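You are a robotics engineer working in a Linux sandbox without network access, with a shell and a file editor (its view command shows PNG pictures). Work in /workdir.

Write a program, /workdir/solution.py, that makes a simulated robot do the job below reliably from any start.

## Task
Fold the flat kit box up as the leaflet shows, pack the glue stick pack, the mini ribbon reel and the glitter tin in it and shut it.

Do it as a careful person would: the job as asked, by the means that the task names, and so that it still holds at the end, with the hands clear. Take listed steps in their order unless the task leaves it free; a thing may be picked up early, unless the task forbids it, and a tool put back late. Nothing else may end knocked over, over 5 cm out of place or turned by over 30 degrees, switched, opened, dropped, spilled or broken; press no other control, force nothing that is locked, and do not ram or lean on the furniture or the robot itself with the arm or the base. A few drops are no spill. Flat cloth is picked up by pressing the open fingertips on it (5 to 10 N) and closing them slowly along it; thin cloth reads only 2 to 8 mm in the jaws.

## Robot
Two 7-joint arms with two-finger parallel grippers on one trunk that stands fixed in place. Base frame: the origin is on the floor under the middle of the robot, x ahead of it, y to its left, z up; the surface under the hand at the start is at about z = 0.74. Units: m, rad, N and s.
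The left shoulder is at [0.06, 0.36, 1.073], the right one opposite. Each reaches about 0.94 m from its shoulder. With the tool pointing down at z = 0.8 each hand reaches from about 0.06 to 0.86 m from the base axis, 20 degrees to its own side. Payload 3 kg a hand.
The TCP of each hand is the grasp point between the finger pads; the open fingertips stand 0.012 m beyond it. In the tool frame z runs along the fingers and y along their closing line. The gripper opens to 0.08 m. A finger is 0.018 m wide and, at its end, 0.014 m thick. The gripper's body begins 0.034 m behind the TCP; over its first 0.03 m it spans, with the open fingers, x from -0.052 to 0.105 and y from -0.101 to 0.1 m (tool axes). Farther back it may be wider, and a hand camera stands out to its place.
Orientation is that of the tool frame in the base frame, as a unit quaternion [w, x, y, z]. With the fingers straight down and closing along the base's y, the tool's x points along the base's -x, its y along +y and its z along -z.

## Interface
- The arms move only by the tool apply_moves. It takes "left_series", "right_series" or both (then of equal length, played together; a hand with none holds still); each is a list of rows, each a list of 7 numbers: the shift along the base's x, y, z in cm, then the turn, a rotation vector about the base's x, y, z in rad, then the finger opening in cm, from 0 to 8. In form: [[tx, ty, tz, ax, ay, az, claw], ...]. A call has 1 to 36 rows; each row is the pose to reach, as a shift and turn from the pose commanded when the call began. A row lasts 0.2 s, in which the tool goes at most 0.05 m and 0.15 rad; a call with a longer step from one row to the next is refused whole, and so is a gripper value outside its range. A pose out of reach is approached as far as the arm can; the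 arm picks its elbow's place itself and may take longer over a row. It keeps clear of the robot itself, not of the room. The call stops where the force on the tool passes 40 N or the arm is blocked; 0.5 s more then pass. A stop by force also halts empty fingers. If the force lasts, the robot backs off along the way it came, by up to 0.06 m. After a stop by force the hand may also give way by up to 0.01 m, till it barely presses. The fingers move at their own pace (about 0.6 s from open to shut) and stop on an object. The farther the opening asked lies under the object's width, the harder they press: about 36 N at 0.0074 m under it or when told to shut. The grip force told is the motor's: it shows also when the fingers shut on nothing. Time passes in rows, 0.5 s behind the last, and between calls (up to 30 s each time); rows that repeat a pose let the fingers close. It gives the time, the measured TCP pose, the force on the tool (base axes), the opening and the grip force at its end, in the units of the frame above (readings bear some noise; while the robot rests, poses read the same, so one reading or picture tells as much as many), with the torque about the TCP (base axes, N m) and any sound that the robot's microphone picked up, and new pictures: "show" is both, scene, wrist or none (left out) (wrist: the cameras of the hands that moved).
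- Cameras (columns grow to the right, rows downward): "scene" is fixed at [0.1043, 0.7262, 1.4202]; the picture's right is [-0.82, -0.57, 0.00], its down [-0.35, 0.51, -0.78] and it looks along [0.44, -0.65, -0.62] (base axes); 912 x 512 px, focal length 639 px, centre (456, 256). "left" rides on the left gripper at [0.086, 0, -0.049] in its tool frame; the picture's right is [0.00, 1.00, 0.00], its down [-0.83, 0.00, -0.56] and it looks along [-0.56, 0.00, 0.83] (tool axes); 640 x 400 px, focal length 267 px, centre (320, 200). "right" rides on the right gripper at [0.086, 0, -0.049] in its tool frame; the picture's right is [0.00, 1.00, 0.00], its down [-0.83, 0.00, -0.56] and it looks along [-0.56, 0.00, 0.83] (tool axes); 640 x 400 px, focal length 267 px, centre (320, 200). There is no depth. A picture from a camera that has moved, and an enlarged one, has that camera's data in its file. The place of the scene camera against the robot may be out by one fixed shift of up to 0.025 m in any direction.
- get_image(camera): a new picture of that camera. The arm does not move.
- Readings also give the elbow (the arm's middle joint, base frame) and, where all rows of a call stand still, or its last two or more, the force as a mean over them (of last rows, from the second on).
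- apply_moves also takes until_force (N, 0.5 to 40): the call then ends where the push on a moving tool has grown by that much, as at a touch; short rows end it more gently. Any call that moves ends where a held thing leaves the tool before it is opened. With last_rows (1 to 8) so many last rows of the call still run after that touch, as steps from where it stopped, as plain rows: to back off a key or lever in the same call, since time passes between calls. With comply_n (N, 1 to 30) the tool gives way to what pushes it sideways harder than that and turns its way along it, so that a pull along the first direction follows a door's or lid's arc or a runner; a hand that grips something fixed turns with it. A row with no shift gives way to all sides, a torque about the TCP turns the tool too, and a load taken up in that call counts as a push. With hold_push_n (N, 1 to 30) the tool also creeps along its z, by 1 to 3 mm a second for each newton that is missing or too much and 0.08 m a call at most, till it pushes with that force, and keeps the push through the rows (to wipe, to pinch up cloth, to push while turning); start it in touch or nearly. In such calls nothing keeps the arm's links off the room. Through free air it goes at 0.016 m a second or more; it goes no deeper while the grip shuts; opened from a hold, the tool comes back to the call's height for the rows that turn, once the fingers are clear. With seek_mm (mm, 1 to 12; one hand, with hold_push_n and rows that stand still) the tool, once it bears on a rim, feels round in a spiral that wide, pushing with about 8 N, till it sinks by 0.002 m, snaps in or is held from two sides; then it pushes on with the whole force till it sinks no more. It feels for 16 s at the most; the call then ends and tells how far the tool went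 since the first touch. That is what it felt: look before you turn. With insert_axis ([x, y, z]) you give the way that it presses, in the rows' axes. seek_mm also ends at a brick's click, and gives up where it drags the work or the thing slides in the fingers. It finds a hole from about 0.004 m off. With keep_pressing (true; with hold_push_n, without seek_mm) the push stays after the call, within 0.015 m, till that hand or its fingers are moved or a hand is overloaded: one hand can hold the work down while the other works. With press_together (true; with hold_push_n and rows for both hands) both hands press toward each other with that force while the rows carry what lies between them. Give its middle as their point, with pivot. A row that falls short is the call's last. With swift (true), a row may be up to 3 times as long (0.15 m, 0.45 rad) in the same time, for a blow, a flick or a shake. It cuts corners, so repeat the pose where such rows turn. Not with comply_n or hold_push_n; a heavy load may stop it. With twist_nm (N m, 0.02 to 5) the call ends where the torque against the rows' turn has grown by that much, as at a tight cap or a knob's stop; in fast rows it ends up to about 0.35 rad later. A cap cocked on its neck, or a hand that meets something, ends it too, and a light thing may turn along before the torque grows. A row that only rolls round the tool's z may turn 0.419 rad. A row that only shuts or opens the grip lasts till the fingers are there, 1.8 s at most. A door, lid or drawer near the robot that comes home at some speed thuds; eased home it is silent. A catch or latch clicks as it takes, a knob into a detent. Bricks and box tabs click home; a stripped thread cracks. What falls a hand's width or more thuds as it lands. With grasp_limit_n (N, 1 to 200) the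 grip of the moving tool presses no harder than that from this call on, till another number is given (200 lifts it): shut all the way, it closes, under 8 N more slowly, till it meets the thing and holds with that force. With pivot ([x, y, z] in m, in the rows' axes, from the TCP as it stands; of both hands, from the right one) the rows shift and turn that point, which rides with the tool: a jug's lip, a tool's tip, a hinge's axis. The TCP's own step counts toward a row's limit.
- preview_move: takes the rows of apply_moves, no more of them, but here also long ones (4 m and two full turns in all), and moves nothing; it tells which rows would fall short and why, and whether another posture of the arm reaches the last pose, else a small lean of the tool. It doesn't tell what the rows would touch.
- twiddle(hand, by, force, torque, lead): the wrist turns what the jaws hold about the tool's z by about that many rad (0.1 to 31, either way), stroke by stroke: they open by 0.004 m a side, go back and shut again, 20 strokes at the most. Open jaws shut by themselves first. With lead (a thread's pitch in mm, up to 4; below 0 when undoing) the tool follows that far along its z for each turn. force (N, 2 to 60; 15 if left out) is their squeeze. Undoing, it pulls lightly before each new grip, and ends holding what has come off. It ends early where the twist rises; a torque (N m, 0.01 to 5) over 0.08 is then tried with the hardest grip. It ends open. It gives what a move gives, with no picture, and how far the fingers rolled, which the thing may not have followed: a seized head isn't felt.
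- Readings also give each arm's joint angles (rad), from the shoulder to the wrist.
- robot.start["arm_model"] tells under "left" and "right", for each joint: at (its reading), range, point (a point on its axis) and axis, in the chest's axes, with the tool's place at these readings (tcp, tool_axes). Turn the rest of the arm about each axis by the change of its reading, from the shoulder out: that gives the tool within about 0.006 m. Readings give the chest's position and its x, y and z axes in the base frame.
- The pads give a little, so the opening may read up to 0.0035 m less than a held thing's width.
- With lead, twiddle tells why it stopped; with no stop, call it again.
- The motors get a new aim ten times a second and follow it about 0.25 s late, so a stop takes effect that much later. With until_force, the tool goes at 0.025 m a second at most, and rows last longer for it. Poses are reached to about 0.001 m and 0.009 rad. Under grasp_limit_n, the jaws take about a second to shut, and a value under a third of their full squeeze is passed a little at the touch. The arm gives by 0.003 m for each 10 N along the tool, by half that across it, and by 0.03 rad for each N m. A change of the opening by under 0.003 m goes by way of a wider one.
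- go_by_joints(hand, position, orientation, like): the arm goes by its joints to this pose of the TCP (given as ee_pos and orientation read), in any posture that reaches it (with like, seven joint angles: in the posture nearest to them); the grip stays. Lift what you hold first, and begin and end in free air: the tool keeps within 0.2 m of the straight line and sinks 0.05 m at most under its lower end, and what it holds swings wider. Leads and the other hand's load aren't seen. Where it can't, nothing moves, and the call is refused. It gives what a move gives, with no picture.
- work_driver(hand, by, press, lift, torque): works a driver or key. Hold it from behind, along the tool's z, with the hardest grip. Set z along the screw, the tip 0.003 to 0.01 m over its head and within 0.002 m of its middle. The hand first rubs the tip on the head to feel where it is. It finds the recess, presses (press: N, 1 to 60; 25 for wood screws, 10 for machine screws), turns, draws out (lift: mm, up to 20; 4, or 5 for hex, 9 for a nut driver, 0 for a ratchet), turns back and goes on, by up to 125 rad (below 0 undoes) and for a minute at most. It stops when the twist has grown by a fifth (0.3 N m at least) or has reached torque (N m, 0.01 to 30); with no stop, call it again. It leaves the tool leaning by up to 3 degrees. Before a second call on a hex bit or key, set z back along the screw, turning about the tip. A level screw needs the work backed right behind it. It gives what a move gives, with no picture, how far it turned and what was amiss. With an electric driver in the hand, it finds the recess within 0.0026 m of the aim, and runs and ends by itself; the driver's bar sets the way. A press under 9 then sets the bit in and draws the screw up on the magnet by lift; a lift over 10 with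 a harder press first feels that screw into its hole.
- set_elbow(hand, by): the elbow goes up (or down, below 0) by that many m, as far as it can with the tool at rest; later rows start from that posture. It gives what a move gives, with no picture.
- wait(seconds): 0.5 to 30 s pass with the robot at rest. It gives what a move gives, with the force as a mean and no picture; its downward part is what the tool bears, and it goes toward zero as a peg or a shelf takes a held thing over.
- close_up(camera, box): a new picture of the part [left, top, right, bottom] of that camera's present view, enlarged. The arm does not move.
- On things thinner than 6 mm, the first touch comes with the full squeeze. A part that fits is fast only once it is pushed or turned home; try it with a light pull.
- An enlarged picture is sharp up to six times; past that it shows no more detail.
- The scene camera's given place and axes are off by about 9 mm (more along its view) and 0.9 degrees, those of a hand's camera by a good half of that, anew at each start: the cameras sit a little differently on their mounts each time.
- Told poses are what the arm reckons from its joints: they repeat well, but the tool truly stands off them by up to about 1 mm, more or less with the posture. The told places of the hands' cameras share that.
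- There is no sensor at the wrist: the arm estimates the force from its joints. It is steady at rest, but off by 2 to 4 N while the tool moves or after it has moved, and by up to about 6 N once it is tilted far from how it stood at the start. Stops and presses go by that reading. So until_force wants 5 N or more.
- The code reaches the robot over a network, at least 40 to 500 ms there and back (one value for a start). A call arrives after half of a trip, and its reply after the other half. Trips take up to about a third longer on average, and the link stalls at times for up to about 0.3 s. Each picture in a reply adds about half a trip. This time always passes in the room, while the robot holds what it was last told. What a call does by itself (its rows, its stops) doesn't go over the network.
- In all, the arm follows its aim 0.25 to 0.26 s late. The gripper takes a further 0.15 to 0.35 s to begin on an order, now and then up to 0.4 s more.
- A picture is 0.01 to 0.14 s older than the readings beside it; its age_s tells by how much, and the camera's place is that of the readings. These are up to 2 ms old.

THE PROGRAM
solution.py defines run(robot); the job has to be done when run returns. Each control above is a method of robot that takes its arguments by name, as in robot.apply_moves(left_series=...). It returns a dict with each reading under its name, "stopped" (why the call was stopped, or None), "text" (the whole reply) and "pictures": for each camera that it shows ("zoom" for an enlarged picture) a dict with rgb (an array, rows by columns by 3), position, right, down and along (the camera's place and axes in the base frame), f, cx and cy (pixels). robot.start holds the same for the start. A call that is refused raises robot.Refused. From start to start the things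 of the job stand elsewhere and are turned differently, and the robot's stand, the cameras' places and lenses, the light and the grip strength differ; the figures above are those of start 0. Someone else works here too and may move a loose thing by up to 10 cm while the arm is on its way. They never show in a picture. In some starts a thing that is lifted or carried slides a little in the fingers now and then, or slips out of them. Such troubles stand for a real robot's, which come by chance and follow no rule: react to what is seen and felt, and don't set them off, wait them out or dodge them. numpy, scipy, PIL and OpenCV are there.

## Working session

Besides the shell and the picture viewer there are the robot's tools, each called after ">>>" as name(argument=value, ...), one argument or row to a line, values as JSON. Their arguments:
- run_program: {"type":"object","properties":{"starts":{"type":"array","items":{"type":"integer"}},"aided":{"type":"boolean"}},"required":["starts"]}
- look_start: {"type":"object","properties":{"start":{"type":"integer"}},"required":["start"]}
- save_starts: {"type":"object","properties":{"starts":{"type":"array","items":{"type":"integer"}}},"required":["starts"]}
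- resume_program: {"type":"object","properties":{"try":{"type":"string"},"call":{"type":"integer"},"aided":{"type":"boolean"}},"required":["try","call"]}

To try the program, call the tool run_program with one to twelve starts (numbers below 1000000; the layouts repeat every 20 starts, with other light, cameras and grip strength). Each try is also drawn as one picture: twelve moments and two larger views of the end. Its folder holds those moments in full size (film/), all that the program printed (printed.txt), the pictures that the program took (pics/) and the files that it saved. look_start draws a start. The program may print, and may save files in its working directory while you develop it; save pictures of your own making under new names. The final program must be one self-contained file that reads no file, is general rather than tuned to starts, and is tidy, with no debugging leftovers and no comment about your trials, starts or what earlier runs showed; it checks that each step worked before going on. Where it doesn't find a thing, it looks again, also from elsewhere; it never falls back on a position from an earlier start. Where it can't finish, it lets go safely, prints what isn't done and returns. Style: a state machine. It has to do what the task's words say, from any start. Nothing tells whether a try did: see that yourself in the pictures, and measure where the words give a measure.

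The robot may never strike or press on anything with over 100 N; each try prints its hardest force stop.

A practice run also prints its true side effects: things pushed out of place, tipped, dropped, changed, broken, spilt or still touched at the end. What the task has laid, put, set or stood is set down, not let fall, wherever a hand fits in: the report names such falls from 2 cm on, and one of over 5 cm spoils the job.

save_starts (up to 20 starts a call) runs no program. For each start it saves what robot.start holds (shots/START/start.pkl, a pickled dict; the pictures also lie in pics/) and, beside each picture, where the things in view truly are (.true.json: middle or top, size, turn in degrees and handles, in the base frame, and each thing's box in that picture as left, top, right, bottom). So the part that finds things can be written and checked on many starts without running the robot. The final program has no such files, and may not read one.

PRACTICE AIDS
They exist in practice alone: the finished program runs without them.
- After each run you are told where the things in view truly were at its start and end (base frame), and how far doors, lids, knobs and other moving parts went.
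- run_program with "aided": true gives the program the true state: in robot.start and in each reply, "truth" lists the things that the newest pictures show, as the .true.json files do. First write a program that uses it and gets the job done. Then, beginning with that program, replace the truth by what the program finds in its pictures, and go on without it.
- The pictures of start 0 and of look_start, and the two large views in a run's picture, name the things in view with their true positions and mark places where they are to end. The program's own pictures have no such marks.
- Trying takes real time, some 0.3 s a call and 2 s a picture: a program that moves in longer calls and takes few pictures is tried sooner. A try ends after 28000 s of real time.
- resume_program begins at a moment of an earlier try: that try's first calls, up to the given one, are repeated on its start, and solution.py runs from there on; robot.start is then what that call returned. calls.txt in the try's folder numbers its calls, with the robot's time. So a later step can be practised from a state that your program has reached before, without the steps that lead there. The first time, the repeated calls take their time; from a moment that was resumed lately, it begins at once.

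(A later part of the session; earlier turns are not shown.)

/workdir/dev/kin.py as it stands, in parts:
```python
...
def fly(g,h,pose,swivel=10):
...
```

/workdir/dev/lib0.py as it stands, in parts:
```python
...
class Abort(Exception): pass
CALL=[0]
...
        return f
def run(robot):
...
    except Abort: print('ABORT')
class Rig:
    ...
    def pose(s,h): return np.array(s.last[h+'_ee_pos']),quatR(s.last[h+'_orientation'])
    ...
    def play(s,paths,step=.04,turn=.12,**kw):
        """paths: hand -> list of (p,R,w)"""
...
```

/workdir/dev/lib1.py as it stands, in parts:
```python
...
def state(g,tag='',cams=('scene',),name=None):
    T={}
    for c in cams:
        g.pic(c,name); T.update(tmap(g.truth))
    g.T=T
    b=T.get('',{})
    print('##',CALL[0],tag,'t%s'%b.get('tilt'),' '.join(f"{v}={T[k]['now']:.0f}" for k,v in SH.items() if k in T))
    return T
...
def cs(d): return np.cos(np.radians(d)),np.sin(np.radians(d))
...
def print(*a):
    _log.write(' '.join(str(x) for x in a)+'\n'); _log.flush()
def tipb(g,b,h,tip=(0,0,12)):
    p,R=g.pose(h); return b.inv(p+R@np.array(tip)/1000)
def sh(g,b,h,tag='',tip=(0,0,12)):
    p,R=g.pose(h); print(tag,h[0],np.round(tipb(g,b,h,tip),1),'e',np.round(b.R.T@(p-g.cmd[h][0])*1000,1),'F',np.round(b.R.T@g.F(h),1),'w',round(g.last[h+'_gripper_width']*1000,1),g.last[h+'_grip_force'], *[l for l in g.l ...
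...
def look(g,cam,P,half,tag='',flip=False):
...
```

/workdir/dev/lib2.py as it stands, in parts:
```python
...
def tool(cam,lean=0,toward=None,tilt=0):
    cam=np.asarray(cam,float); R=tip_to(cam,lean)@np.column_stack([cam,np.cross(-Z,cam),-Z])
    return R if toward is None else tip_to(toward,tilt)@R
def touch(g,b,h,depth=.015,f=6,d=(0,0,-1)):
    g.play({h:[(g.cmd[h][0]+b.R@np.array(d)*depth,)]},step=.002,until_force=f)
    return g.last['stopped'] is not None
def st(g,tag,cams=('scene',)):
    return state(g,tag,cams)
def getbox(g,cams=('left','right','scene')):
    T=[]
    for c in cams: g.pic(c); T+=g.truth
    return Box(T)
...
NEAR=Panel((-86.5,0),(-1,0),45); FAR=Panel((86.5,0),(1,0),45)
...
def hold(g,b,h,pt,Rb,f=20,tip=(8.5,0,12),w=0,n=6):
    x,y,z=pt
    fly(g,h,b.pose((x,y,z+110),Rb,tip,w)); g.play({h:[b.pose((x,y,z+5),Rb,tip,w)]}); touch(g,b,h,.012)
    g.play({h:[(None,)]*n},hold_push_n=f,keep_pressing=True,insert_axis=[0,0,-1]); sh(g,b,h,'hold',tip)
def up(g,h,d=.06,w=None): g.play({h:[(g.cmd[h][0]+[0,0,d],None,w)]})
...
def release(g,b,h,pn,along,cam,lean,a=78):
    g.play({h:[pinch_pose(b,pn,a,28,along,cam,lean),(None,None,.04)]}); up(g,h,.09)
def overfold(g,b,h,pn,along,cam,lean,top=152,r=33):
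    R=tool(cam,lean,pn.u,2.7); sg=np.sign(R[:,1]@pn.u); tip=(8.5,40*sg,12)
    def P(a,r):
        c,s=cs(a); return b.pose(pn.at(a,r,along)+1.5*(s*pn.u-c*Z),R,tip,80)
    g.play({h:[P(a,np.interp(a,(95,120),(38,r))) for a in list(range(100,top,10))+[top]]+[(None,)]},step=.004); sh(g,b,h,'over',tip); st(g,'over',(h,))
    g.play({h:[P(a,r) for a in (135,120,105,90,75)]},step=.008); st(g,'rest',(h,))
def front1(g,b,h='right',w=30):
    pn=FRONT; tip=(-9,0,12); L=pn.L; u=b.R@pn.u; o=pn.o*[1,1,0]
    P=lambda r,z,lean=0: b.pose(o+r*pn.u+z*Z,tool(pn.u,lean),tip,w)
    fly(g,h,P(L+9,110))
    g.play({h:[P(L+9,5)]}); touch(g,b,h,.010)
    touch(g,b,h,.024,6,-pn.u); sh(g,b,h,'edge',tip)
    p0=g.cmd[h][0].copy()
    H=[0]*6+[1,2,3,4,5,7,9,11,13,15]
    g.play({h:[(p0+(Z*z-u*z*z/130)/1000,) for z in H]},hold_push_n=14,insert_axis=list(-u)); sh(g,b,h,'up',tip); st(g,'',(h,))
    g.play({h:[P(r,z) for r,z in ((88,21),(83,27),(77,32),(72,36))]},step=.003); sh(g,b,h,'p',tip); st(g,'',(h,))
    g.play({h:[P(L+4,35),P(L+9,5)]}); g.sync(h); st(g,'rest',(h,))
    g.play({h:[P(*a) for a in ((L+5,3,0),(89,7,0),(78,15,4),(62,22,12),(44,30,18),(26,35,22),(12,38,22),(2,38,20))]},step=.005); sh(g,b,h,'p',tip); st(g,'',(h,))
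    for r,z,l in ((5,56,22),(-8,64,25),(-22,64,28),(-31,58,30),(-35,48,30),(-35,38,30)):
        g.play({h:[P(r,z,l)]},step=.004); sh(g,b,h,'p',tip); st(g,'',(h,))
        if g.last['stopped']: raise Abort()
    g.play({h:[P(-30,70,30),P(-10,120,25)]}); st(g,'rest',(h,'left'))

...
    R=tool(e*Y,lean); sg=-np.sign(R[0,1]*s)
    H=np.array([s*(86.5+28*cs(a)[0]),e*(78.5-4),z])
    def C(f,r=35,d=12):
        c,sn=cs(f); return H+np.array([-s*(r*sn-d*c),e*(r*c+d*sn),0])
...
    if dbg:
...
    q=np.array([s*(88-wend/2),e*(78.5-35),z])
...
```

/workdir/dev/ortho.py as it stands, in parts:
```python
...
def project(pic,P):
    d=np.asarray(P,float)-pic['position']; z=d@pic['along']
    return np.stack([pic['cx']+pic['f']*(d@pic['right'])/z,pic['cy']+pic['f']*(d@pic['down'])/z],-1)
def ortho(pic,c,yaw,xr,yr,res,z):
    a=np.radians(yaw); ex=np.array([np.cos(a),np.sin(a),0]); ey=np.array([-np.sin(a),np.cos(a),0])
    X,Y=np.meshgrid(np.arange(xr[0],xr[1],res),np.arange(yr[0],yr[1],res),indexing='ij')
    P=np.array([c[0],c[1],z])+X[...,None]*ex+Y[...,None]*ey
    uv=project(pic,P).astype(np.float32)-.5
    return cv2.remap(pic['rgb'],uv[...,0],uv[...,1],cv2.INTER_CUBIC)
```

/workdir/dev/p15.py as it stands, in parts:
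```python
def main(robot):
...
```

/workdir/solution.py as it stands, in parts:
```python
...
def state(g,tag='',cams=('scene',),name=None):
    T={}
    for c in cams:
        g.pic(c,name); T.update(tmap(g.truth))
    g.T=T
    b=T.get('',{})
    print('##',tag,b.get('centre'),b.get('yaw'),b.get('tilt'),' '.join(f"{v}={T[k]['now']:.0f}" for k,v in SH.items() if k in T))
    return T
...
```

>>> run_program(
  starts=[1],
  aided=true,
)

```text
start 1: the program ran to its end; ended at 221 s after 150 calls; force stops 0; side effects: kit box is still touched; picture: runs/038_start1/film.png
truly, at the start (base frame, m): flat kit box middle [0.463, 0.198, 0.741], turned -1.0 degrees; glue stick pack middle [0.617, -0.156, 0.752], turned 163.0 degrees; flat kit box inside top [0.463, 0.2, 0.743], turned -1.0 degrees; mini ribbon reel middle [0.581, -0.303, 0.753], turned 174.0 degrees; glitter tin middle [0.567, -0.217, 0.753], turned 149.0 degrees; box leaflet middle [0.797, 0.219, 0.873], turned -96.0 degrees; order tray middle [0.59, -0.226, 0.746], turned 159.0 degrees; flat kit box right side middle [0.572, 0.197, 0.741], turned to 0.0 degrees (shut 90.0, open 0.0); flat kit box right back ear middle [0.572, 0.301, 0.741], turned to 0.0 degrees (shut 90.0, open 0.0); flat kit box right front ear middle [0.57, 0.091, 0.741], turned to -0.0 degrees (shut 90.0, open 0.0); flat kit box back wall middle [0.464, 0.303, 0.741], turned to -0.0 degrees (shut 90.0, open 0.0); flat kit box front wall middle [0.461, 0.094, 0.741], turned to -0.0 degrees (shut 90.0, open 0.0); flat kit box right lid wing middle [0.564, 0.404, 0.741], turned to 0.0 degrees (shut 90.0, open 0.0); flat kit box wall top middle [0.461, 0.068, 0.741], turned to -0.0 degrees (shut 90.0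, open 0.0); flat kit box inner wall middle [0.461, 0.043, 0.741], turned to -0.0 degrees (shut 90.0, open 0.0); purple t-shirt middle [0.832, -0.255, 0.776], its own corners (two of the hem, then the upper outer ends) [[0.832, -0.175, 0.742], [0.843, -0.248, 0.742], [0.74, -0.302, 0.741], [0.915, -0.2, 0.741]], the middle of its top edge [0.819, -0.337, 0.745], 19% lying open
truly, at the end (base frame, m): flat kit box middle [0.423, 0.203, 0.741], turned 1.0 degrees; flat kit box inside top [0.423, 0.204, 0.743], turned 1.0 degrees; flat kit box back wall middle [0.421, 0.307, 0.741], turned to 0.2 degrees (shut 90.0, open 0.0); flat kit box left back ear middle [0.35, 0.279, 0.772], turned to 90.3 degrees (shut 90.0, open 0.0); flat kit box right back ear middle [0.494, 0.283, 0.772], turned to 88.9 degrees (shut 90.0, open 0.0); flat kit box left side middle [0.328, 0.201, 0.763], turned to 68.2 degrees (shut 90.0, open 0.0); flat kit box right side middle [0.519, 0.204, 0.762], turned to 66.1 degrees (shut 90.0, open 0.0); flat kit box inner wall middle [0.425, 0.062, 0.764], turned to 66.2 degrees (shut 90.0, open 0.0); flat kit box left front ear middle [0.356, 0.123, 0.773], turned to 89.8 degrees (shut 90.0, open 0.0); flat kit box right front ear middle [0.494, 0.126, 0.774], turned to 90.9 degrees (shut 90.0, open 0.0); flat kit box front wall middle [0.425, 0.098, 0.742], turned to 1.0 degrees (shut 90.0, open 0.0); flat kit box wall top middle [0.425, 0.072, 0.743], turned to 4.3 degrees (shut 90.0, open 0.0); flat kit box lid middle [0.419, 0.406, 0.742], turned to -0.2 degrees (shut 90.0, open 0.0); flat kit box right lid wing middle [0.518, 0.411, 0.742], turned to 0.1 degrees (shut 90.0, open 0.0); flat kit box left lid wing middle [0.32, 0.407, 0.742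], turned to 0.4 degrees (shut 90.0, open 0.0); flat kit box lid flap middle [0.417, 0.5, 0.742], turned to 0.0 degrees (shut 90.0, open 0.0)
truly, parts that move: flat kit box right side turns from 90 (shut) to 0 (open) degrees: 0 at the start, 0 to 135.7 on the way, 66.1 at the end; flat kit box right back ear turns from 90 (shut) to 0 (open) degrees: 0 at the start, -1.7 to 164.9 on the way, 88.9 at the end; flat kit box right front ear turns from 90 (shut) to 0 (open) degrees: -0 at the start, -1.3 to 165.3 on the way, 90.9 at the end; flat kit box back wall turns from 90 (shut) to 0 (open) degrees: -0 at the start, -0.1 to 1 on the way, 0.2 at the end; flat kit box front wall turns from 90 (shut) to 0 (open) degrees: -0 at the start, -0.2 to 5 on the way, 1 at the end; flat kit box right lid wing turns from 90 (shut) to 0 (open) degrees: 0 at the start, 0 to 0.1 on the way, 0.1 at the end; flat kit box wall top turns from 90 (shut) to 0 (open) degrees: -0 at the start, -0 to 13.6 on the way, 4.3 at the end; flat kit box inner wall turns from 90 (shut) to 0 (open) degrees: -0 at the start, -0 to 127.6 on the way, 66.2 at the end
```

```bash
cd /workdir; dev/lg
```

```text
hold l [41.8 20.2 3. ] F [-3.1 -0.5 21. ] w 59.9 0.0
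edge r [-130.4 -35.4 1.4] F [-0.8 0.6 -0.6] w 40.0 0.0
s1 r [-110.2 -34.9 29.2] F [-0.9 0.4 0.6] w 40.0 0.0 ## rel1 [0.468, 0.199, 0.741] 0.0 0 L=8 R=0
edge r [-130.9 -34.9 1. ] F [-0.2 -0.1 -0.4] w 40.0 0.0
s1 r [-111. -34.9 28.6] F [-10.5 -2.9 2.1] w 40.0 0.0 ## rel1 [0.468, 0.199, 0.741] 0.0 0 L=20 R=0
s2 r [-84.3 -30.1 39.4] e [-2.1 -0.1 -0.7] F [-3.9 0.1 0.3] w 80.0 0.0 ## s2 [0.468, 0.199, 0.741] 0.0 0 L=95 R=0
over r [-61. -29.6 23.7] e [-2.8 0.5 4.9] F [-7.2 -0.6 10.5] w 80.0 0.0 ## over [0.468, 0.199, 0.741] 0.0 0 L=142 R=0 lf=-15 lb=-15 ## rest [0.468, 0.199, 0.741] 0.0 0 L=78 R=0 lf=-3 lb=-3
pinch r [-86. -21.7 33. ] e [0.5 0.3 0.6] F [-0.7 0.9 6. ] w 2.2 39.1
over r [-69.8 -22.2 28.2] e [-0.1 -0.2 0.7] F [-4.4 -0.4 6.3] w 2.2 38.2
edge l [128.4 30.9 0.6] F [-0.3 -1.9 0.6] w 40.0 0.0
s1 l [100.3 29.8 27.9] F [-0.1 -1.8 0.9] w 40.0 0.1 ## rel1 [0.435, 0.2, 0.742] 0.0 0 L=123 R=9 lf=-3 lb=-3
edge l [126.5 29.7 0.5] F [1.8 -2. 0.5] w 40.0 0.0
s1 l [98.4 30.2 31.2] F [8.9 1.3 6.5] w 39.8 0.0 ## rel1 [0.433, 0.2, 0.742] 0.0 0 L=124 R=27 lf=-3 lb=-3
s2 l [83.5 25.6 40.1] e [1.4 0.5 0.1] F [5.7 1.4 -2.6] w 80.0 0.2 ## s2 [0.431, 0.2, 0.746] 0.0 3 L=126 R=91 lf=-3 lb=-3
over l [60.5 25.8 21.6] e [2.2 0.8 2.7] F [5.1 -1.3 7.2] w 80.0 0.3 ## over [0.425, 0.2, 0.741] 1.0 0 L=92 R=136 lf=-3 lb=-3 ## rest [0.427, 0.201, 0.741] 1.0 0 L=91 R=72 lf=-3 lb=-3 ## sides [0.427, 0.2, 0.742] 1.0 0 L=91 R=71 lf=-3 lb=-3 ## sq [0.427, 0.199, 0.742] 0.0 0 L=91 R=90 lf=-3 lb=-3 rb=165 ## rest [0.427, 0.2, 0.742] 1.0 0 L=91 R=67 lf=-3 lb=-3
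IK err 5.727536300252407 ## sq [0.427, 0.2, 0.742] 1.0 0 L=91 R=67 lf=-3 lb=166 ## rest [0.427, 0.2, 0.742] 1.0 0 L=91 R=67 lf=-3
hold l [0.6 27.7 2.8] F [-1.2 -2.6 20. ] w 80.0 0.1 ## sq [0.423, 0.201, 0.741] 1.0 0 L=75 R=91 lf=-3 rf=165 ## rest [0.423, 0.201, 0.741] 1.0 0 L=75 R=66 lf=-3 ## sq [0.423, 0.201, 0.741] 1.0 0 L=88 R=66 lf=166 ## rest [0.423, 0.201, 0.741] 1.0 0 L=68 R=66 ## ears [0.423, 0.201, 0.741] 1.0 0 L=68 R=66
edge r [-0.2 -175.9 1. ] F [-0.7 -0.2 0.3] w 30.3 0.0
up r [0.7 -172.6 14.1] F [-0.3 -13.1 1.6] w 30.3 0.0 ## [0.423, 0.203, 0.741] 1.0 0 L=68 R=66 F=3 T=5 I=5
p r [0.6 -150.4 41.6] e [0.5 3. 5.5] F [-1.5 -9.6 11.5] w 30.3 0.0 ## [0.423, 0.203, 0.741] 1.0 0 L=68 R=66 T=14 I=50 ## rest [0.423, 0.203, 0.741] 1.0 0 L=68 R=66 T=4 I=22
p r [0.2 -84.4 38.1] e [0.2 -0.9 0.1] F [0.9 -2.8 2.6] w 30.3 0.0 ## [0.423, 0.203, 0.741] 1.0 0 L=68 R=66 F=5 T=13 I=128
p r [0.1 -86.7 55.1] e [0.2 -0.2 -0.9] F [0.1 -0.7 0. ] w 30.3 0.0 ## [0.423, 0.203, 0.741] 1.0 0 L=68 R=66 T=4 I=66
p r [0.4 -74.3 63.8] e [0.4 -0.8 -0.1] F [-0. -0.7 0.6] w 30.3 0.0 ## [0.423, 0.203, 0.741] 1.0 0 L=68 R=66 T=4 I=66
p r [0. -59.4 63.5] e [0.1 0.2 -0.5] F [-0.8 -0.9 0.4] w 30.3 0.2 ## [0.423, 0.203, 0.741] 1.0 0 L=68 R=66 T=4 I=66
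p r [0.6 -50.8 57.7] e [0.6 -0.3 -0.3] F [-0.5 0.7 2.4] w 30.3 0.0 ## [0.423, 0.203, 0.741] 1.0 0 L=68 R=66 T=4 I=66
p r [0.7 -46.7 47.3] e [0.8 -0.2 -0.7] F [-0.9 0.3 1.3] w 30.3 0.0 ## [0.423, 0.203, 0.741] 1.0 0 L=68 R=66 T=4 I=66
p r [0.4 -46.8 37.6] e [0.5 -0.3 -0.4] F [-0.2 -1.2 1.9] w 30.3 0.1 ## [0.423, 0.203, 0.741] 1.0 0 L=68 R=66 T=4 I=66 ## rest [0.423, 0.203, 0.741] 1.0 0 L=68 R=66 T=4 I=66
150 221.2 s get_image
```

```bash
cd /workdir; python3 - <<'EOF'
s=open('dev/lib0.py').read()
s=s.replace('''def run(robot):
    try: main(robot)''','''CALL=[0]
class Count:
    def __init__(s,r): s._r=r
    def __getattr__(s,n):
        v=getattr(s._r,n)
        if n in('start','Refused'): return v
        def f(*a,**k):
            CALL[0]+=1; return v(*a,**k)
        return f
def run(robot):
    try: main(Count(robot))''')
open('dev/lib0.py','w').write(s)
s=open('dev/lib1.py').read()
s=s.replace("print('##',tag,b.get('centre'),b.get('yaw'),b.get('tilt'),","print('##',CALL[0],tag,'t%s'%b.get('tilt'),")
open('dev/lib1.py','w').write(s)
s=open('dev/lib2.py').read()
s+='''
def ear(g,b,h,s,e,a,lean=20,wend=14,z=20,dbg=False):
    R=tool(e*Y,lean); sg=-np.sign(R[0,1]*s)
    H=np.array([s*(86.5+28*cs(a)[0]),e*(78.5-4),z])
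    def C(f,r=35,d=12):
        c,sn=cs(f); return H+np.array([-s*(r*sn-d*c),e*(r*c+d*sn),0])
    def P(f,w): return b.pose(C(f),R,(0,sg*(w/2+7),12),w)
    def Q(f,outer): return P(f,outer-s*C(f)[0]-7)
    p0=P(-18,48)
    fly(g,h,(p0[0]+[0,0,.1],p0[1],p0[2]))
    g.play({h:[p0]})
    path=[P(f,48) for f in (0,20,40,60,80,95)]+[Q(f,o) for f,o in ((105,98),(112,90),(125,90),(140,90))]
    if dbg:
        for q in path: g.play({h:[q]},step=.007); st(g,'',(h,))
    else: g.play({h:path},step=.007)
    q=np.array([s*(88-wend/2),e*(78.5-35),z])
    g.play({h:[b.pose(q,R,(0,0,12),wend),(None,),(None,)]},step=.004); st(g,'sq',(h,))
    back=[Q(f,o) for f,o in ((140,90),(125,90),(112,90),(95,92))]
    g.play({h:back+[(None,),(back[-1][0]+[0,0,.09],)]},step=.01); st(g,'rest',(h,))
'''
open('dev/lib2.py','w').write(s)
EOF
sed -n 55,72p runs/038_start1/calls.txt | tr '\n' ';'
```

```text
55 93.1 s get_image;56 94.3 s apply_moves;57 98.2 s go_by_joints;58 99.5 s apply_moves;59 101.0 s apply_moves;60 104.1 s apply_moves;61 104.3 s get_image;62 106.7 s apply_moves;63 110.0 s apply_moves;64 110.2 s get_image;65 113.0 s apply_moves;66 113.2 s get_image;67 114.6 s apply_moves;68 114.8 s get_image;69 115.1 s get_image;70 115.4 s get_image;71 115.7 s get_image;72 116.0 s get_image;
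```

```bash
cd /workdir; cat > dev/p16.py <<'EOF'
def main(robot):
    g=Rig(robot); b=getbox(g); al=-30*Y
    overfold(g,b,'left',FAR,25*Y,Y,20,top=168); up(g,'left',.09)
    b=getbox(g); st(g,'sides',('left','right','scene'))
    g.last=robot.wait(seconds=20); st(g,'waited',('left',))
    ear(g,b,'left',1,1,84,dbg=True)
    ear(g,b,'left',-1,1,90)
    release(g,b,'right',NEAR,-30*Y,-Y,20,88); st(g,'released',('right',))
    fly(g,'right',b.pose((0,-120,130),tool(-Y,20)))
    b=getbox(g)
    hold(g,b,'left',(0,28,3),tool(Y,4),20,w=80); st(g,'held',('right','left'))
    ear(g,b,'right',1,-1,84)
    ear(g,b,'right',-1,-1,80,dbg=True)
    b=getbox(g); st(g,'ears',('left','right','scene'))
    front1(g,b)
EOF
python3 - <<'EOF'
s=open('/workdir/dev/lib2.py').read()
a=s.index("    g.play({h:[P(*a) for a in ((L+5,3,0)"); e=s.index("    g.play({h:[P(-30,70,30)")
s=s[:a]+'''    g.play({h:[P(*a) for a in ((L+5,3,0),(89,7,0),(80,18,4),(71,27,10))]+[P(75*cs(a)[0],75*cs(a)[1],min(22,a/2)) for a in range(30,111,10)]},step=.006); sh(g,b,h,'p',tip); st(g,'',(h,))
    for r,z,l in ((-33,62,28),(-36,54,30),(-37,46,30),(-35,38,30)):
        g.play({h:[P(r,z,l)]},step=.003); sh(g,b,h,'p',tip); st(g,'',(h,))
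        if g.last['stopped']: raise Abort()
'''+s[e:]
open('/workdir/dev/lib2.py','w').write(s)
EOF
dev/mk dev/p16.py
```

```text
(no output)
```

>>> resume_program(
  try="038_start1",
  call=62,
  aided=true,
)

```text
start 1: the program ran to its end; ended at 279 s after 125 calls; force stops 1, the hardest at 42 N; side effects: kit box is still touched; kit box inner is still touched; picture: runs/039_start1/film.png
truly, at the start (base frame, m): flat kit box middle [0.463, 0.198, 0.741], turned -1.0 degrees; glue stick pack middle [0.617, -0.156, 0.752], turned 163.0 degrees; flat kit box inside top [0.463, 0.2, 0.743], turned -1.0 degrees; mini ribbon reel middle [0.581, -0.303, 0.753], turned 174.0 degrees; glitter tin middle [0.567, -0.217, 0.753], turned 149.0 degrees; box leaflet middle [0.797, 0.219, 0.873], turned -96.0 degrees; order tray middle [0.59, -0.226, 0.746], turned 159.0 degrees; flat kit box right side middle [0.572, 0.197, 0.741], turned to 0.0 degrees (shut 90.0, open 0.0); flat kit box right back ear middle [0.572, 0.301, 0.741], turned to 0.0 degrees (shut 90.0, open 0.0); flat kit box right front ear middle [0.57, 0.091, 0.741], turned to -0.0 degrees (shut 90.0, open 0.0); flat kit box back wall middle [0.464, 0.303, 0.741], turned to -0.0 degrees (shut 90.0, open 0.0); flat kit box front wall middle [0.461, 0.094, 0.741], turned to -0.0 degrees (shut 90.0, open 0.0); flat kit box right lid wing middle [0.564, 0.404, 0.741], turned to 0.0 degrees (shut 90.0, open 0.0); flat kit box wall top middle [0.461, 0.068, 0.741], turned to -0.0 degrees (shut 90.0, open 0.0); flat kit box inner wall middle [0.461, 0.043, 0.741], turned to -0.0 degrees (shut 90.0, open 0.0); purple t-shirt middle [0.832, -0.255, 0.776], its own corners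 (two of the hem, then the upper outer ends) [[0.832, -0.175, 0.742], [0.843, -0.248, 0.742], [0.74, -0.302, 0.741], [0.915, -0.2, 0.741]], the middle of its top edge [0.819, -0.337, 0.745], 19% lying open
truly, at the end (base frame, m): flat kit box middle [0.429, 0.206, 0.741], turned 0.0 degrees; flat kit box inside top [0.429, 0.207, 0.743], turned 0.0 degrees; flat kit box inner wall middle [0.43, 0.151, 0.801], turned to 36.8 degrees (shut 90.0, open 0.0); flat kit box wall top middle [0.43, 0.129, 0.789], turned to 26.8 degrees (shut 90.0, open 0.0); flat kit box front wall middle [0.43, 0.126, 0.764], turned to 94.1 degrees (shut 90.0, open 0.0); flat kit box left front ear middle [0.364, 0.136, 0.77], turned to 108.7 degrees (shut 90.0, open 0.0); flat kit box right front ear middle [0.495, 0.138, 0.77], turned to 109.5 degrees (shut 90.0, open 0.0); flat kit box back wall middle [0.429, 0.31, 0.742], turned to 0.1 degrees (shut 90.0, open 0.0); flat kit box right back ear middle [0.496, 0.284, 0.769], turned to 90.6 degrees (shut 90.0, open 0.0); flat kit box left back ear middle [0.362, 0.284, 0.769], turned to 88.3 degrees (shut 90.0, open 0.0); flat kit box left side middle [0.338, 0.205, 0.764], turned to 76.4 degrees (shut 90.0, open 0.0); flat kit box right side middle [0.521, 0.206, 0.764], turned to 76.8 degrees (shut 90.0, open 0.0); flat kit box lid middle [0.428, 0.409, 0.742], turned to -0.1 degrees (shut 90.0, open 0.0); flat kit box left lid wing middle [0.329, 0.411, 0.742], turned to 0.8 degrees (shut 90.0, open 0.0); flat kit box right lid wing middle [0.527, 0.413, 0.742], turned to 0.1 degrees (shut 90.0, open 0.0); flat kit box lid flap middle [0.427, 0.503, 0.741], turned to 0.0 degrees (shut 90.0, open 0.0)
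truly, parts that move: flat kit box right side turns from 90 (shut) to 0 (open) degrees: 0 at the start, 0 to 144.4 on the way, 76.8 at the end; flat kit box right back ear turns from 90 (shut) to 0 (open) degrees: 0 at the start, -14.5 to 168.2 on the way, 90.6 at the end; flat kit box right front ear turns from 90 (shut) to 0 (open) degrees: -0 at the start, -14.3 to 167.4 on the way, 109.5 at the end; flat kit box back wall turns from 90 (shut) to 0 (open) degrees: -0 at the start, -0.1 to 1 on the way, 0.1 at the end; flat kit box front wall turns from 90 (shut) to 0 (open) degrees: -0 at the start, -0.2 to 95.1 on the way, 94.1 at the end; flat kit box right lid wing turns from 90 (shut) to 0 (open) degrees: 0 at the start, 0 to 0.1 on the way, 0.1 at the end; flat kit box wall top turns from 90 (shut) to 0 (open) degrees: -0 at the start, -0 to 27.1 on the way, 26.8 at the end; flat kit box inner wall turns from 90 (shut) to 0 (open) degrees: -0 at the start, -0 to 48.6 on the way, 36.8 at the end
```

```bash
cd /workdir; dev/lg | sed -E 's/ (lf|lb)=-3//g'
```

```text
over l [59.5 25.3 21.3] e [4.3 0.4 9.7] F [4.3 -2.4 29.4] w 80.0 0.3 ## 5 over t0 L=92 R=144 rf=-14 rb=-14 ## 7 rest t0 L=91 R=80 rf=-5 rb=-5 ## 14 sides t0 L=91 R=78 rf=-5 rb=-5 ## 16 waited t0 L=91 R=77 rf=-5 rb=-5 ## 21 t0 L=91 R=82 rf=-5 rb=8 ## 23 t0 L=91 R=93 rf=-5 rb=12 ## 25 t0 L=91 R=94 rf=-5 rb=34 ## 27 t0 L=91 R=92 rf=-5 rb=64 ## 29 t0 L=91 R=90 rf=-5 rb=83 ## 31 t0 L=91 R=77 rb=97 ## 33 t0 L=91 R=77 rb=107 ## 35 t0 L=91 R=88 rb=116 ## 37 t0 L=91 R=88 rb=130 ## 39 t0 L=91 R=87 rb=145 ## 41 sq t0 L=91 R=92 rb=168 ## 43 rest t0 L=91 R=78
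IK err 5.247562590254081 ## 49 sq t0 L=91 R=78 lb=166 ## 51 rest t0 L=91 R=78 rf=-5 lb=88 ## 54 released t0 L=75 R=78 rf=-5 lb=88
hold l [0. 28.3 2.9] F [-1.7 0.1 18.1] w 80.0 0.1 ## 65 held t0 L=75 R=78 rf=-5 lb=88 ## 71 sq t0 L=75 R=89 rf=162 lb=88 ## 73 rest t0 L=75 R=78 lb=88 ## 78 t0 L=80 R=78 lf=8 lb=88 ## 80 t0 L=92 R=78 lf=13 lb=88 ## 82 t0 L=92 R=78 lf=36 lb=88 ## 84 t0 L=90 R=78 lf=61 lb=88 ## 86 t0 L=89 R=78 lf=82 lb=88 ## 88 t0 L=74 R=78 lf=98 lb=88 ## 90 t0 L=77 R=78 lf=109 lb=88 ## 92 t0 L=88 R=78 lf=120 lb=88 ## 94 t0 L=87 R=78 lf=134 lb=88 ## 96 t0 L=85 R=78 lf=149 lb=88 ## 98 sq t0 L=91 R=78 lf=168 lb=88 ## 100 rest t0 L=75 R=78 lb=88 ## 106 ears t0 L=75 R=78 lb=88
edge r [0.5 -177.9 1.2] F [-0.1 0.5 -0.6] w 29.3 0.1
up r [1.5 -171.8 14.3] F [-0.6 -14.9 1.9] w 29.3 0.1 ## 113 t0 L=75 R=78 lb=88 F=3 T=6 I=5
p r [0.9 -150.1 41.6] e [0.9 3.3 5.5] F [0.3 -10.4 10.7] w 29.1 0.1 ## 115 t0 L=75 R=78 lb=88 T=14 I=49 ## 117 rest t0 L=75 R=78 lb=88 T=3 I=20
p r [0.2 -55.9 71.6] e [0.2 -0.1 1.1] F [0.7 -0.6 4.9] w 29.1 0.2 ## 119 t0 L=75 R=78 lb=88 F=88 T=15 I=43
p r [0. -47.6 67.2] e [-0.1 0.9 5.1] F [-0.6 -1.4 13. ] w 29.3 0.6 ## 121 t0 L=75 R=77 lf=107 rf=111 lb=88 F=94 T=18 I=46
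p r [0.2 -45.4 65.3] e [0.2 0.1 11.3] F [-3.7 -6.5 29.2] w 29.3 0.1 ## 123 t0 L=76 R=77 lf=110 rf=118 lb=88 F=95 T=27 I=45
NOTE ['stopped in row 3 (right hand): the force on the tool passed its limit at 42 N (the readings are from after the stop); the commanded pose is now the measured one']
p r [1.1 -43.5 67.5] F [-0.6 -0.3 9. ] w 28.9 0.1 ## 125 t0 L=76 R=77 lf=109 rf=110 lb=88 F=94 T=27 I=37
ABORT
187 278.7 s get_image
```

```bash
cd /workdir; cat >> dev/lib2.py <<'EOF'
def earhold(g,b,h='left',lean=12):
    R=tool(Y,lean); P=lambda z,w: b.pose((0,78.5,z),R,(0,0,12),w)
    fly(g,h,P(130,80)); g.play({h:[P(62,80)]})
    touch(g,b,h,.014); sh(g,b,h,'eartouch'); z=tipb(g,b,h)[2]; st(g,'',(h,))
    for k in (1,2,3,4):
        g.play({h:[P(z+(43.5-z)*k/4,80-6*k),(None,)]}); sh(g,b,h,'ear'); st(g,'',(h,))
    g.play({h:[(None,)]*5},hold_push_n=14,keep_pressing=True,insert_axis=[0,0,-1]); sh(g,b,h,'hold'); st(g,'',(h,))
def front2(g,b,h='right'):
    def A(r,z,t,w): return b.pose((0,-81.5-r,z),tool(-X,0,-Y,t),(0,w/2+14,12),w)
    def B(y,z,t,w=None):
        w=(y+83.3)/cs(t)[0] if w is None else w
        return b.pose((0,y,z),tool(-X,0,-Y,t),(0,w/2,12),w)
    fly(g,h,A(70,130,20,36))
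    g.play({h:[A(62,50,20,36)]})
    for grp in ([A(68*cs(a)[0],68*cs(a)[1],20,36) for a in (50,60,70,80,90,100)],[A(-25,64,20,36)],[A(-36,60,20,36)],[B(-52,52,20,36)],[B(-50,45,20)],[B(-52,35,18)],[B(-56,29,14)],[B(-61,25,9)],[B(-67,22,4)],[B(-73,21,0)],[B(-74,21,0,8),(None,)]):
        g.play({h:grp},step=.004); sh(g,b,h,'p'); st(g,'',(h,))
        if g.last['stopped']: raise Abort()
    g.play({h:[(None,None,.03),(None,)]}); st(g,'open',(h,)); up(g,h,.08); st(g,'up',(h,))
EOF
cat > dev/p17.py <<'EOF'
def main(robot):
    g=Rig(robot); b=getbox(g); h='right'
    P=lambda r,z,lean=0: b.pose((0,-81.5-r,z),tool(-Y,lean),(-9,0,12),30)
    g.play({h:[P(-10,85,22),P(30,90,22),P(50,130,20)]}); st(g,'rest',(h,'left'))
    up(g,'left',.09); b=getbox(g)
    earhold(g,b)
    b=getbox(g)
    front2(g,b)
    up(g,'left',.09); st(g,'end',('left','right'))
    look(g,'scene',b.P(0,-20,20),.15,'end'); look(g,'right',b.P(0,-70,20),.12,'end')
EOF
dev/mk dev/p17.py
```

```text
(no output)
```

>>> resume_program(
  try="039_start1",
  call=181,
  aided=true,
)

```text
start 1: the program ran to its end; ended at 315 s after 43 calls; force stops 1, the hardest at 42 N; side effects: kit box inner is still touched; kit box right back ear is still touched; kit box left back ear is still touched; picture: runs/040_start1/film.png
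truly, at the start (base frame, m): flat kit box middle [0.463, 0.198, 0.741], turned -1.0 degrees; glue stick pack middle [0.617, -0.156, 0.752], turned 163.0 degrees; flat kit box inside top [0.463, 0.2, 0.743], turned -1.0 degrees; mini ribbon reel middle [0.581, -0.303, 0.753], turned 174.0 degrees; glitter tin middle [0.567, -0.217, 0.753], turned 149.0 degrees; box leaflet middle [0.797, 0.219, 0.873], turned -96.0 degrees; order tray middle [0.59, -0.226, 0.746], turned 159.0 degrees; flat kit box right side middle [0.572, 0.197, 0.741], turned to 0.0 degrees (shut 90.0, open 0.0); flat kit box right back ear middle [0.572, 0.301, 0.741], turned to 0.0 degrees (shut 90.0, open 0.0); flat kit box right front ear middle [0.57, 0.091, 0.741], turned to -0.0 degrees (shut 90.0, open 0.0); flat kit box back wall middle [0.464, 0.303, 0.741], turned to -0.0 degrees (shut 90.0, open 0.0); flat kit box front wall middle [0.461, 0.094, 0.741], turned to -0.0 degrees (shut 90.0, open 0.0); flat kit box right lid wing middle [0.564, 0.404, 0.741], turned to 0.0 degrees (shut 90.0, open 0.0); flat kit box wall top middle [0.461, 0.068, 0.741], turned to -0.0 degrees (shut 90.0, open 0.0); flat kit box inner wall middle [0.461, 0.043, 0.741], turned to -0.0 degrees (shut 90.0, open 0.0); purple t-shirt middle [0.832, -0.255, 0.776], its own corners (two of the hem, then the upper outer ends) [[0.832, -0.175, 0.742], [0.843, -0.248, 0.742], [0.74, -0.302, 0.741], [0.915, -0.2, 0.741]], the middle of its top edge [0.819, -0.337, 0.745], 19% lying open
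truly, at the end (base frame, m): flat kit box middle [0.431, 0.208, 0.741], turned 1.0 degrees; glue stick pack middle [0.617, -0.156, 0.752], turned 163.0 degrees; flat kit box inside top [0.431, 0.21, 0.743], turned 1.0 degrees; flat kit box wall top middle [0.432, 0.129, 0.789], turned to 38.2 degrees (shut 90.0, open 0.0); flat kit box inner wall middle [0.431, 0.153, 0.795], turned to 43.5 degrees (shut 90.0, open 0.0); flat kit box front wall middle [0.432, 0.127, 0.764], turned to 90.9 degrees (shut 90.0, open 0.0); flat kit box back wall middle [0.43, 0.312, 0.741], turned to 0.1 degrees (shut 90.0, open 0.0); flat kit box right back ear middle [0.495, 0.284, 0.767], turned to 97.0 degrees (shut 90.0, open 0.0); flat kit box right front ear middle [0.493, 0.133, 0.768], turned to 95.3 degrees (shut 90.0, open 0.0); flat kit box left back ear middle [0.364, 0.284, 0.769], turned to 94.0 degrees (shut 90.0, open 0.0); flat kit box left front ear middle [0.367, 0.138, 0.769], turned to 108.7 degrees (shut 90.0, open 0.0); flat kit box right side middle [0.52, 0.209, 0.764], turned to 82.4 degrees (shut 90.0, open 0.0); flat kit box left side middle [0.34, 0.207, 0.764], turned to 77.5 degrees (shut 90.0, open 0.0); flat kit box lid middle [0.429, 0.411, 0.742], turned to -0.1 degrees (shut 90.0, open 0.0); flat kit box left lid wing middle [0.33, 0.413, 0.742], turned to 0.8 degrees (shut 90.0, open 0.0); flat kit box right lid wing middle [0.528, 0.415, 0.742], turned to 0.1 degrees (shut 90.0, open 0.0)
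truly, parts that move: flat kit box right side turns from 90 (shut) to 0 (open) degrees: 0 at the start, 0 to 144.4 on the way, 82.4 at the end; flat kit box right back ear turns from 90 (shut) to 0 (open) degrees: 0 at the start, -14.5 to 168.2 on the way, 97 at the end; flat kit box right front ear turns from 90 (shut) to 0 (open) degrees: -0 at the start, -14.3 to 167.4 on the way, 95.3 at the end; flat kit box back wall turns from 90 (shut) to 0 (open) degrees: -0 at the start, -0 to 1.5 on the way, 0.1 at the end; flat kit box front wall turns from 90 (shut) to 0 (open) degrees: -0 at the start, -0.2 to 95.8 on the way, 90.9 at the end; flat kit box right lid wing turns from 90 (shut) to 0 (open) degrees: 0 at the start, 0 to 0.1 on the way, 0.1 at the end; flat kit box wall top turns from 90 (shut) to 0 (open) degrees: -0 at the start, -0 to 39.9 on the way, 38.2 at the end; flat kit box inner wall turns from 90 (shut) to 0 (open) degrees: -0 at the start, -0 to 48.6 on the way, 43.5 at the end
```

```bash
cd /workdir; dev/lg
```

```text
 ## 6 rest t0 L=75 R=78 lb=88 F=45 T=5 I=22
eartouch l [0.2 78.5 48.9] e [0.3 0. 0.9] F [1.5 -0.7 4. ] w 80.0 0.1 ## 15 t0 L=76 R=78 lb=88 F=44 T=5 I=22
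ear l [-0.2 78.7 48. ] e [-0.1 0.2 0.4] F [0.8 -0.2 2.8] w 73.7 0.1 ## 17 t0 L=77 R=78 lb=88 F=44 T=5 I=22
ear l [-0. 78.6 46.8] e [0.1 0.1 0.6] F [1.2 0.2 2.8] w 67.5 0.0 ## 19 t0 L=77 R=78 lb=88 F=44 T=5 I=22
ear l [0.4 78.6 45.5] e [0.4 0. 0.7] F [0.3 -0.3 4.7] w 62.1 0.1 ## 21 t0 L=79 R=79 F=44 T=5 I=22
ear l [0.2 78.4 43.6] e [0.2 -0.2 0.1] F [-0. -1. 2.5] w 56.0 0.0 ## 23 t0 L=75 R=80 lb=88 F=44 T=5 I=22
hold l [1. 78.5 40.6] F [0.4 0.5 12.4] w 54.6 0.0 ## 25 t0 L=78 R=82 lb=88 F=44 T=5 I=22
p r [0.7 -99.9 56.3] e [0.7 -0.2 0.3] F [-0.8 -4.2 2.1] w 35.7 0.0 ## 33 t0 L=78 R=83 lf=97 rf=103 lb=88 F=92 T=9 I=27
p r [1.2 -88.4 54.2] e [1.2 -1.9 1.1] F [-0.3 -8.3 3.6] w 35.5 0.0 ## 35 t1 L=78 R=82 lf=123 rf=148 lb=88 F=96 T=18 I=39 B=2
p r [1.5 -76.9 51.1] e [1.5 -1.4 2. ] F [-0.3 -7.4 7.8] w 35.6 0.0 ## 37 t0 L=78 R=82 lf=124 rf=149 F=96 T=25 I=43
p r [2. -69.1 48.8] e [1.9 -0.3 2.9] F [-2.3 -3.4 6.7] w 35.9 0.1 ## 39 t0 L=78 R=83 lf=122 rf=147 F=95 T=37 I=42
p r [1.6 -67.7 47.6] e [1.5 -1.1 8.6] F [-3.9 -11.3 19.9] w 35.7 0.0 ## 41 t0 L=78 R=82 lf=123 rf=150 F=96 T=40 I=41
NOTE ['stopped in row 3 (right hand): the force on the tool passed its limit at 42 N (the readings are from after the stop); the commanded pose is now the measured one']
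p r [2.9 -64.9 50.1] F [0.8 0.2 2.2] w 47.1 3.5 ## 43 t0 L=78 R=82 lf=109 rf=111 lb=94 rb=97 F=91 T=38 I=43
ABORT
224 314.5 s get_image
```

```bash
cd /workdir; ls runs/040_start1/pics | tail -32 | tr '\n' ' '; python3 - <<'EOF'
from PIL import Image
import glob
fs=sorted(glob.glob('/workdir/runs/040_start1/pics/*.png'))
L=[f for f in fs if 'left' in f]; R=[f for f in fs if 'right' in f]
sel=[L[-7],L[-2],R[-6],R[-2]]
print(sel)
im=Image.new('RGB',(1280,800))
for i,f in enumerate(sel): im.paste(Image.open(f).resize((640,400)),(640*(i%2),400*(i//2)))
im.save('/workdir/pics/tmp.png')
EOF
```

```text
225_scene.json 225_scene.png 230_left.json 230_left.png 232_left.json 232_left.png 234_left.json 234_left.png 236_left.json 236_left.png 238_left.json 238_left.png 241_left.json 241_left.png 242_left.json 242_left.png 243_right.json 243_right.png 244_scene.json 244_scene.png 249_right.json 249_right.png 251_right.json 251_right.png 253_right.json 253_right.png 255_right.json 255_right.png 258_right.json 258_right.png 260_right.json 260_right.png ['/workdir/runs/040_start1/pics/230_left.png', '/workdir/runs/040_start1/pics/241_left.png', '/workdir/runs/040_start1/pics/249_right.png', '/workdir/runs/040_start1/pics/258_right.png']
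```

View /workdir/pics/tmp.png

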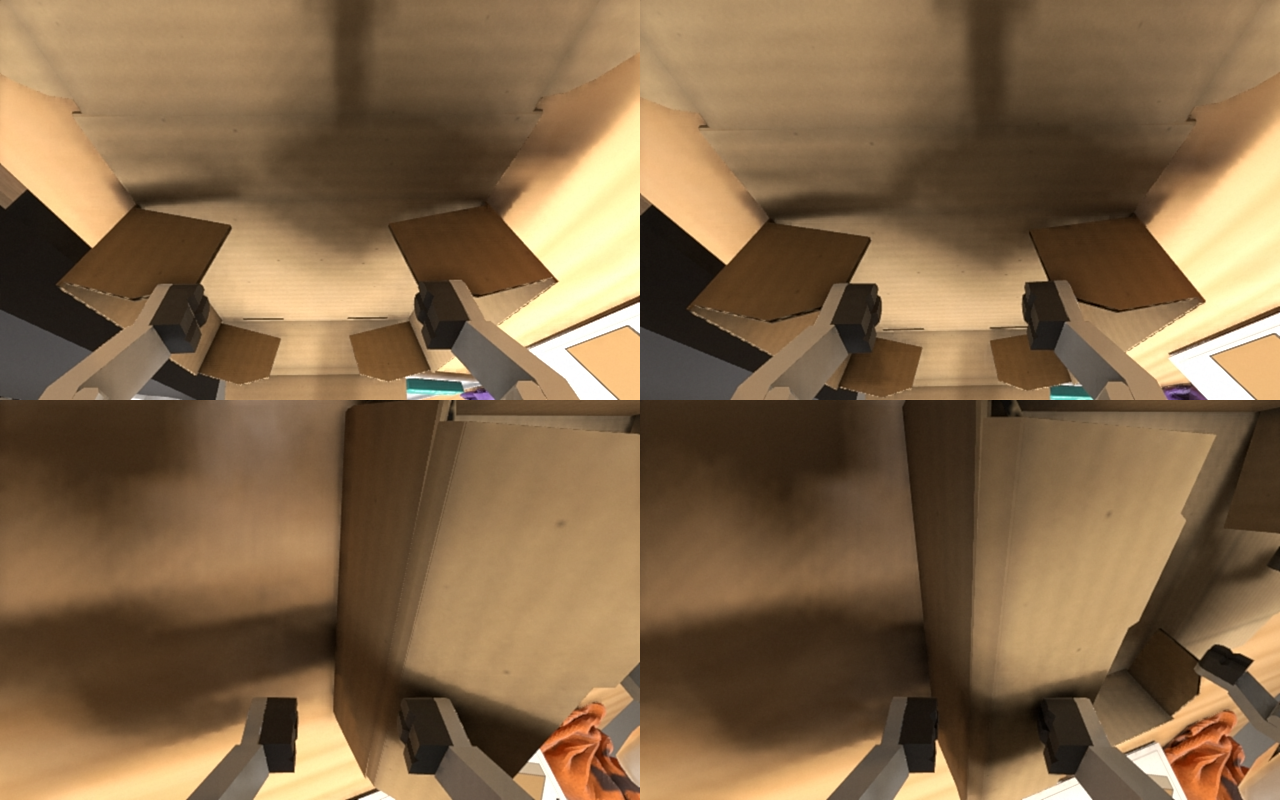

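```bash
cd /workdir; cat dev/ortho.py; ls pics | tr '\n' ' '; cat runs/040_start1/pics/230_left.json | head -c 900
```

```text
import numpy as np, cv2, pickle
def project(pic,P):
    d=np.asarray(P,float)-pic['position']; z=d@pic['along']
    return np.stack([pic['cx']+pic['f']*(d@pic['right'])/z,pic['cy']+pic['f']*(d@pic['down'])/z],-1)
def ortho(pic,c,yaw,xr,yr,res,z):
    a=np.radians(yaw); ex=np.array([np.cos(a),np.sin(a),0]); ey=np.array([-np.sin(a),np.cos(a),0])
    X,Y=np.meshgrid(np.arange(xr[0],xr[1],res),np.arange(yr[0],yr[1],res),indexing='ij')
    P=np.array([c[0],c[1],z])+X[...,None]*ex+Y[...,None]*ey
    uv=project(pic,P).astype(np.float32)-.5
    return cv2.remap(pic['rgb'],uv[...,0],uv[...,1],cv2.INTER_CUBIC)
a.png b.png layouts.png m0.png m12.png m18.png m6.png tmp.png {"position": [0.4272, 0.3776, 0.8299], "right": [1.0, 0.0102, -0.0016], "down": [0.0081, -0.6918, 0.722], "along": [0.0063, -0.722, -0.6918], "f": 267.1, "cx": 320.0, "cy": 200.0, "age_s": 0.031}
```

```bash
cd /workdir; cat > dev/ov.py <<'EOF'
import sys,json,glob; sys.path.insert(0,'/workdir/dev')
from ortho import *
from PIL import Image
def load(f):
    d=json.load(open(f.replace('.png','.json'))); d={k:np.array(v) for k,v in d.items()}; d['rgb']=np.array(Image.open(f).convert('RGB')); return d
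EOF
python3 - <<'EOF'
import sys; sys.path.insert(0,'/workdir/dev')
from ov import *
best=[]
for s in range(20):
    S=pickle.load(open(f'/workdir/shots/{s}/start.pkl','rb'))
    tj=glob.glob(f'/workdir/shots/{s}/pics/*left.true.json')
    T=json.load(open(tj[0])); T=T if isinstance(T,list) else T.get('things',T)
    b=[t for t in T if t['name']=='flat kit box']
    if not b: continue
    pic=S['pictures']['left']; c=b[0]['centre']
    uv=project(pic,np.array(c)); print(s,np.round(uv),round(pic['position'][2],2),b[0]['yaw'],end=' | ')
    best.append((np.hypot(uv[0]-320,(uv[1]-150)*1.5)+300*pic['position'][2],s,pic,c,b[0]['yaw']))
best.sort(key=lambda t:t[0])
_,s,pic,c,yaw=best[0]; print('\n',s)
o=ortho(pic,c,yaw,(-.15,.15),(-.2,.33),.0004,.743)
o=cv2.normalize(o.astype(np.float32),None,-60,330,cv2.NORM_MINMAX).clip(0,255).astype(np.uint8)
for y in range(-200,330,20):
    cv2.putText(o,str(y),(int((y+200)/.4)-10,12),0,.4,(255,255,0),1); cv2.line(o,(int((y+200)/.4),14),(int((y+200)/.4),24),(255,255,0))
for x in range(-140,150,20):
    cv2.putText(o,str(x),(0,int((x+150)/.4)+4),0,.4,(255,255,0),1); cv2.line(o,(32,int((x+150)/.4)),(42,int((x+150)/.4)),(255,255,0))
Image.fromarray(o).save('/workdir/pics/tmp.png')
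EOF
```

```text
0 [295.  68.] 1.03 -14.0 | 1 [ 320. -135.] 1.09 -1.0 | 2 [283. 180.] 1.07 16.0 | 3 [262.  24.] 1.12 24.0 | 4 [276.  88.] 1.1 2.0 | 5 [340.  61.] 1.06 6.0 | 6 [ 240. -351.] 1.05 -22.0 | 7 [351. 179.] 1.08 1.0 | 8 [379.  81.] 1.12 -34.0 | 9 [340. 149.] 1.05 3.0 | 10 [247.   3.] 1.12 16.0 | 11 [329. 152.] 1.11 24.0 | 12 [ 276. -143.] 1.04 -27.0 | 13 [259. 118.] 1.11 -36.0 | 14 [256.  75.] 1.06 0.0 | 15 [304.  90.] 1.06 -3.0 | 16 [260.  58.] 1.05 -19.0 | 17 [314. 119.] 1.12 15.0 | 18 [298.  98.] 1.12 21.0 | 19 [269. -14.] 1.1 -9.0 | 
 9
```

View /workdir/pics/tmp.png

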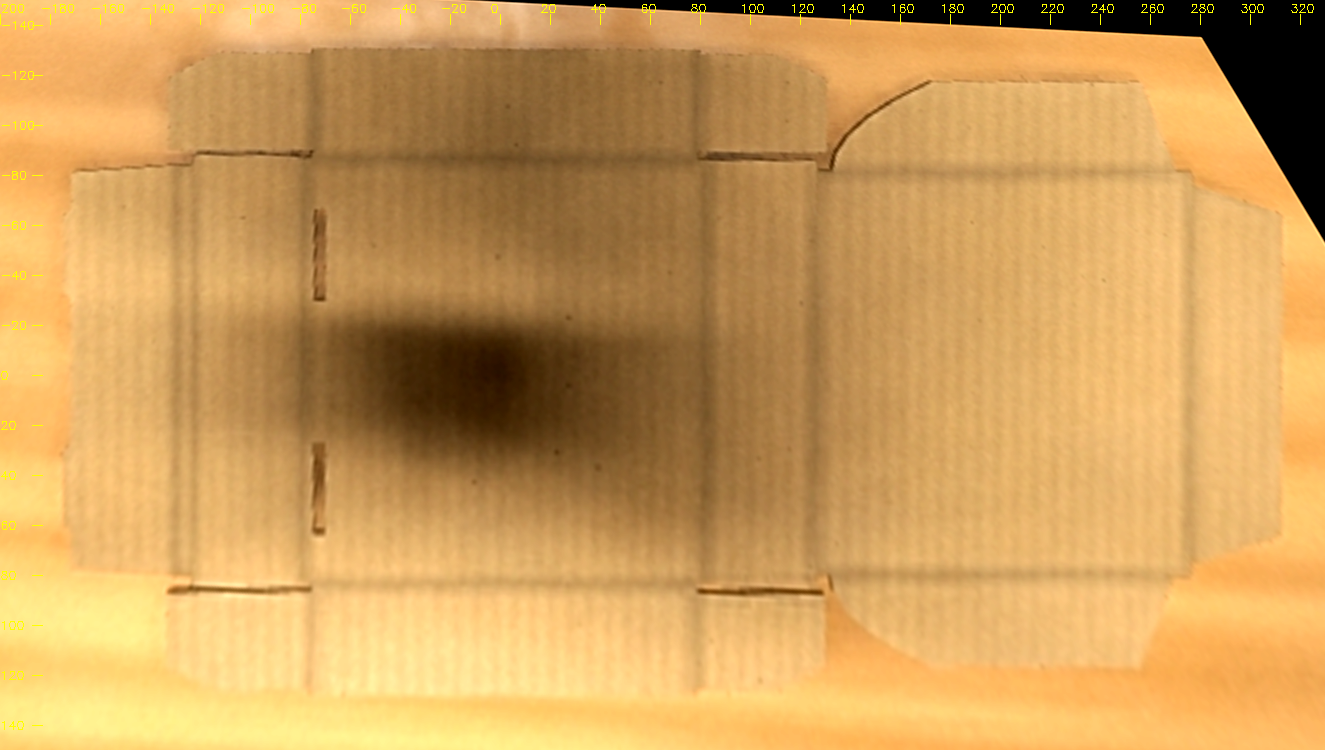

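```bash
cd /workdir; cat >> dev/lib2.py <<'EOF'
def earhold(g,b,h='left',lean=12):
    R=tool(Y,lean); P=lambda z,w: b.pose((0,78.5,z),R,(0,0,12),w)
    fly(g,h,P(130,80)); g.play({h:[P(56,80)]})
    touch(g,b,h,.014); sh(g,b,h,'eartouch'); z=tipb(g,b,h)[2]; st(g,'',(h,))
    for k in (0,1,2,3,4):
        g.play({h:[P(z-2+(38.5-z)*k/4,80-5.5*k),(None,)]}); sh(g,b,h,'ear'); st(g,'',(h,))
    g.play({h:[(None,)]*5},hold_push_n=14,keep_pressing=True,insert_axis=[0,0,-1]); sh(g,b,h,'hold'); st(g,'',(h,))
EOF
dev/mk dev/p17.py
```

```text
(no output)
```

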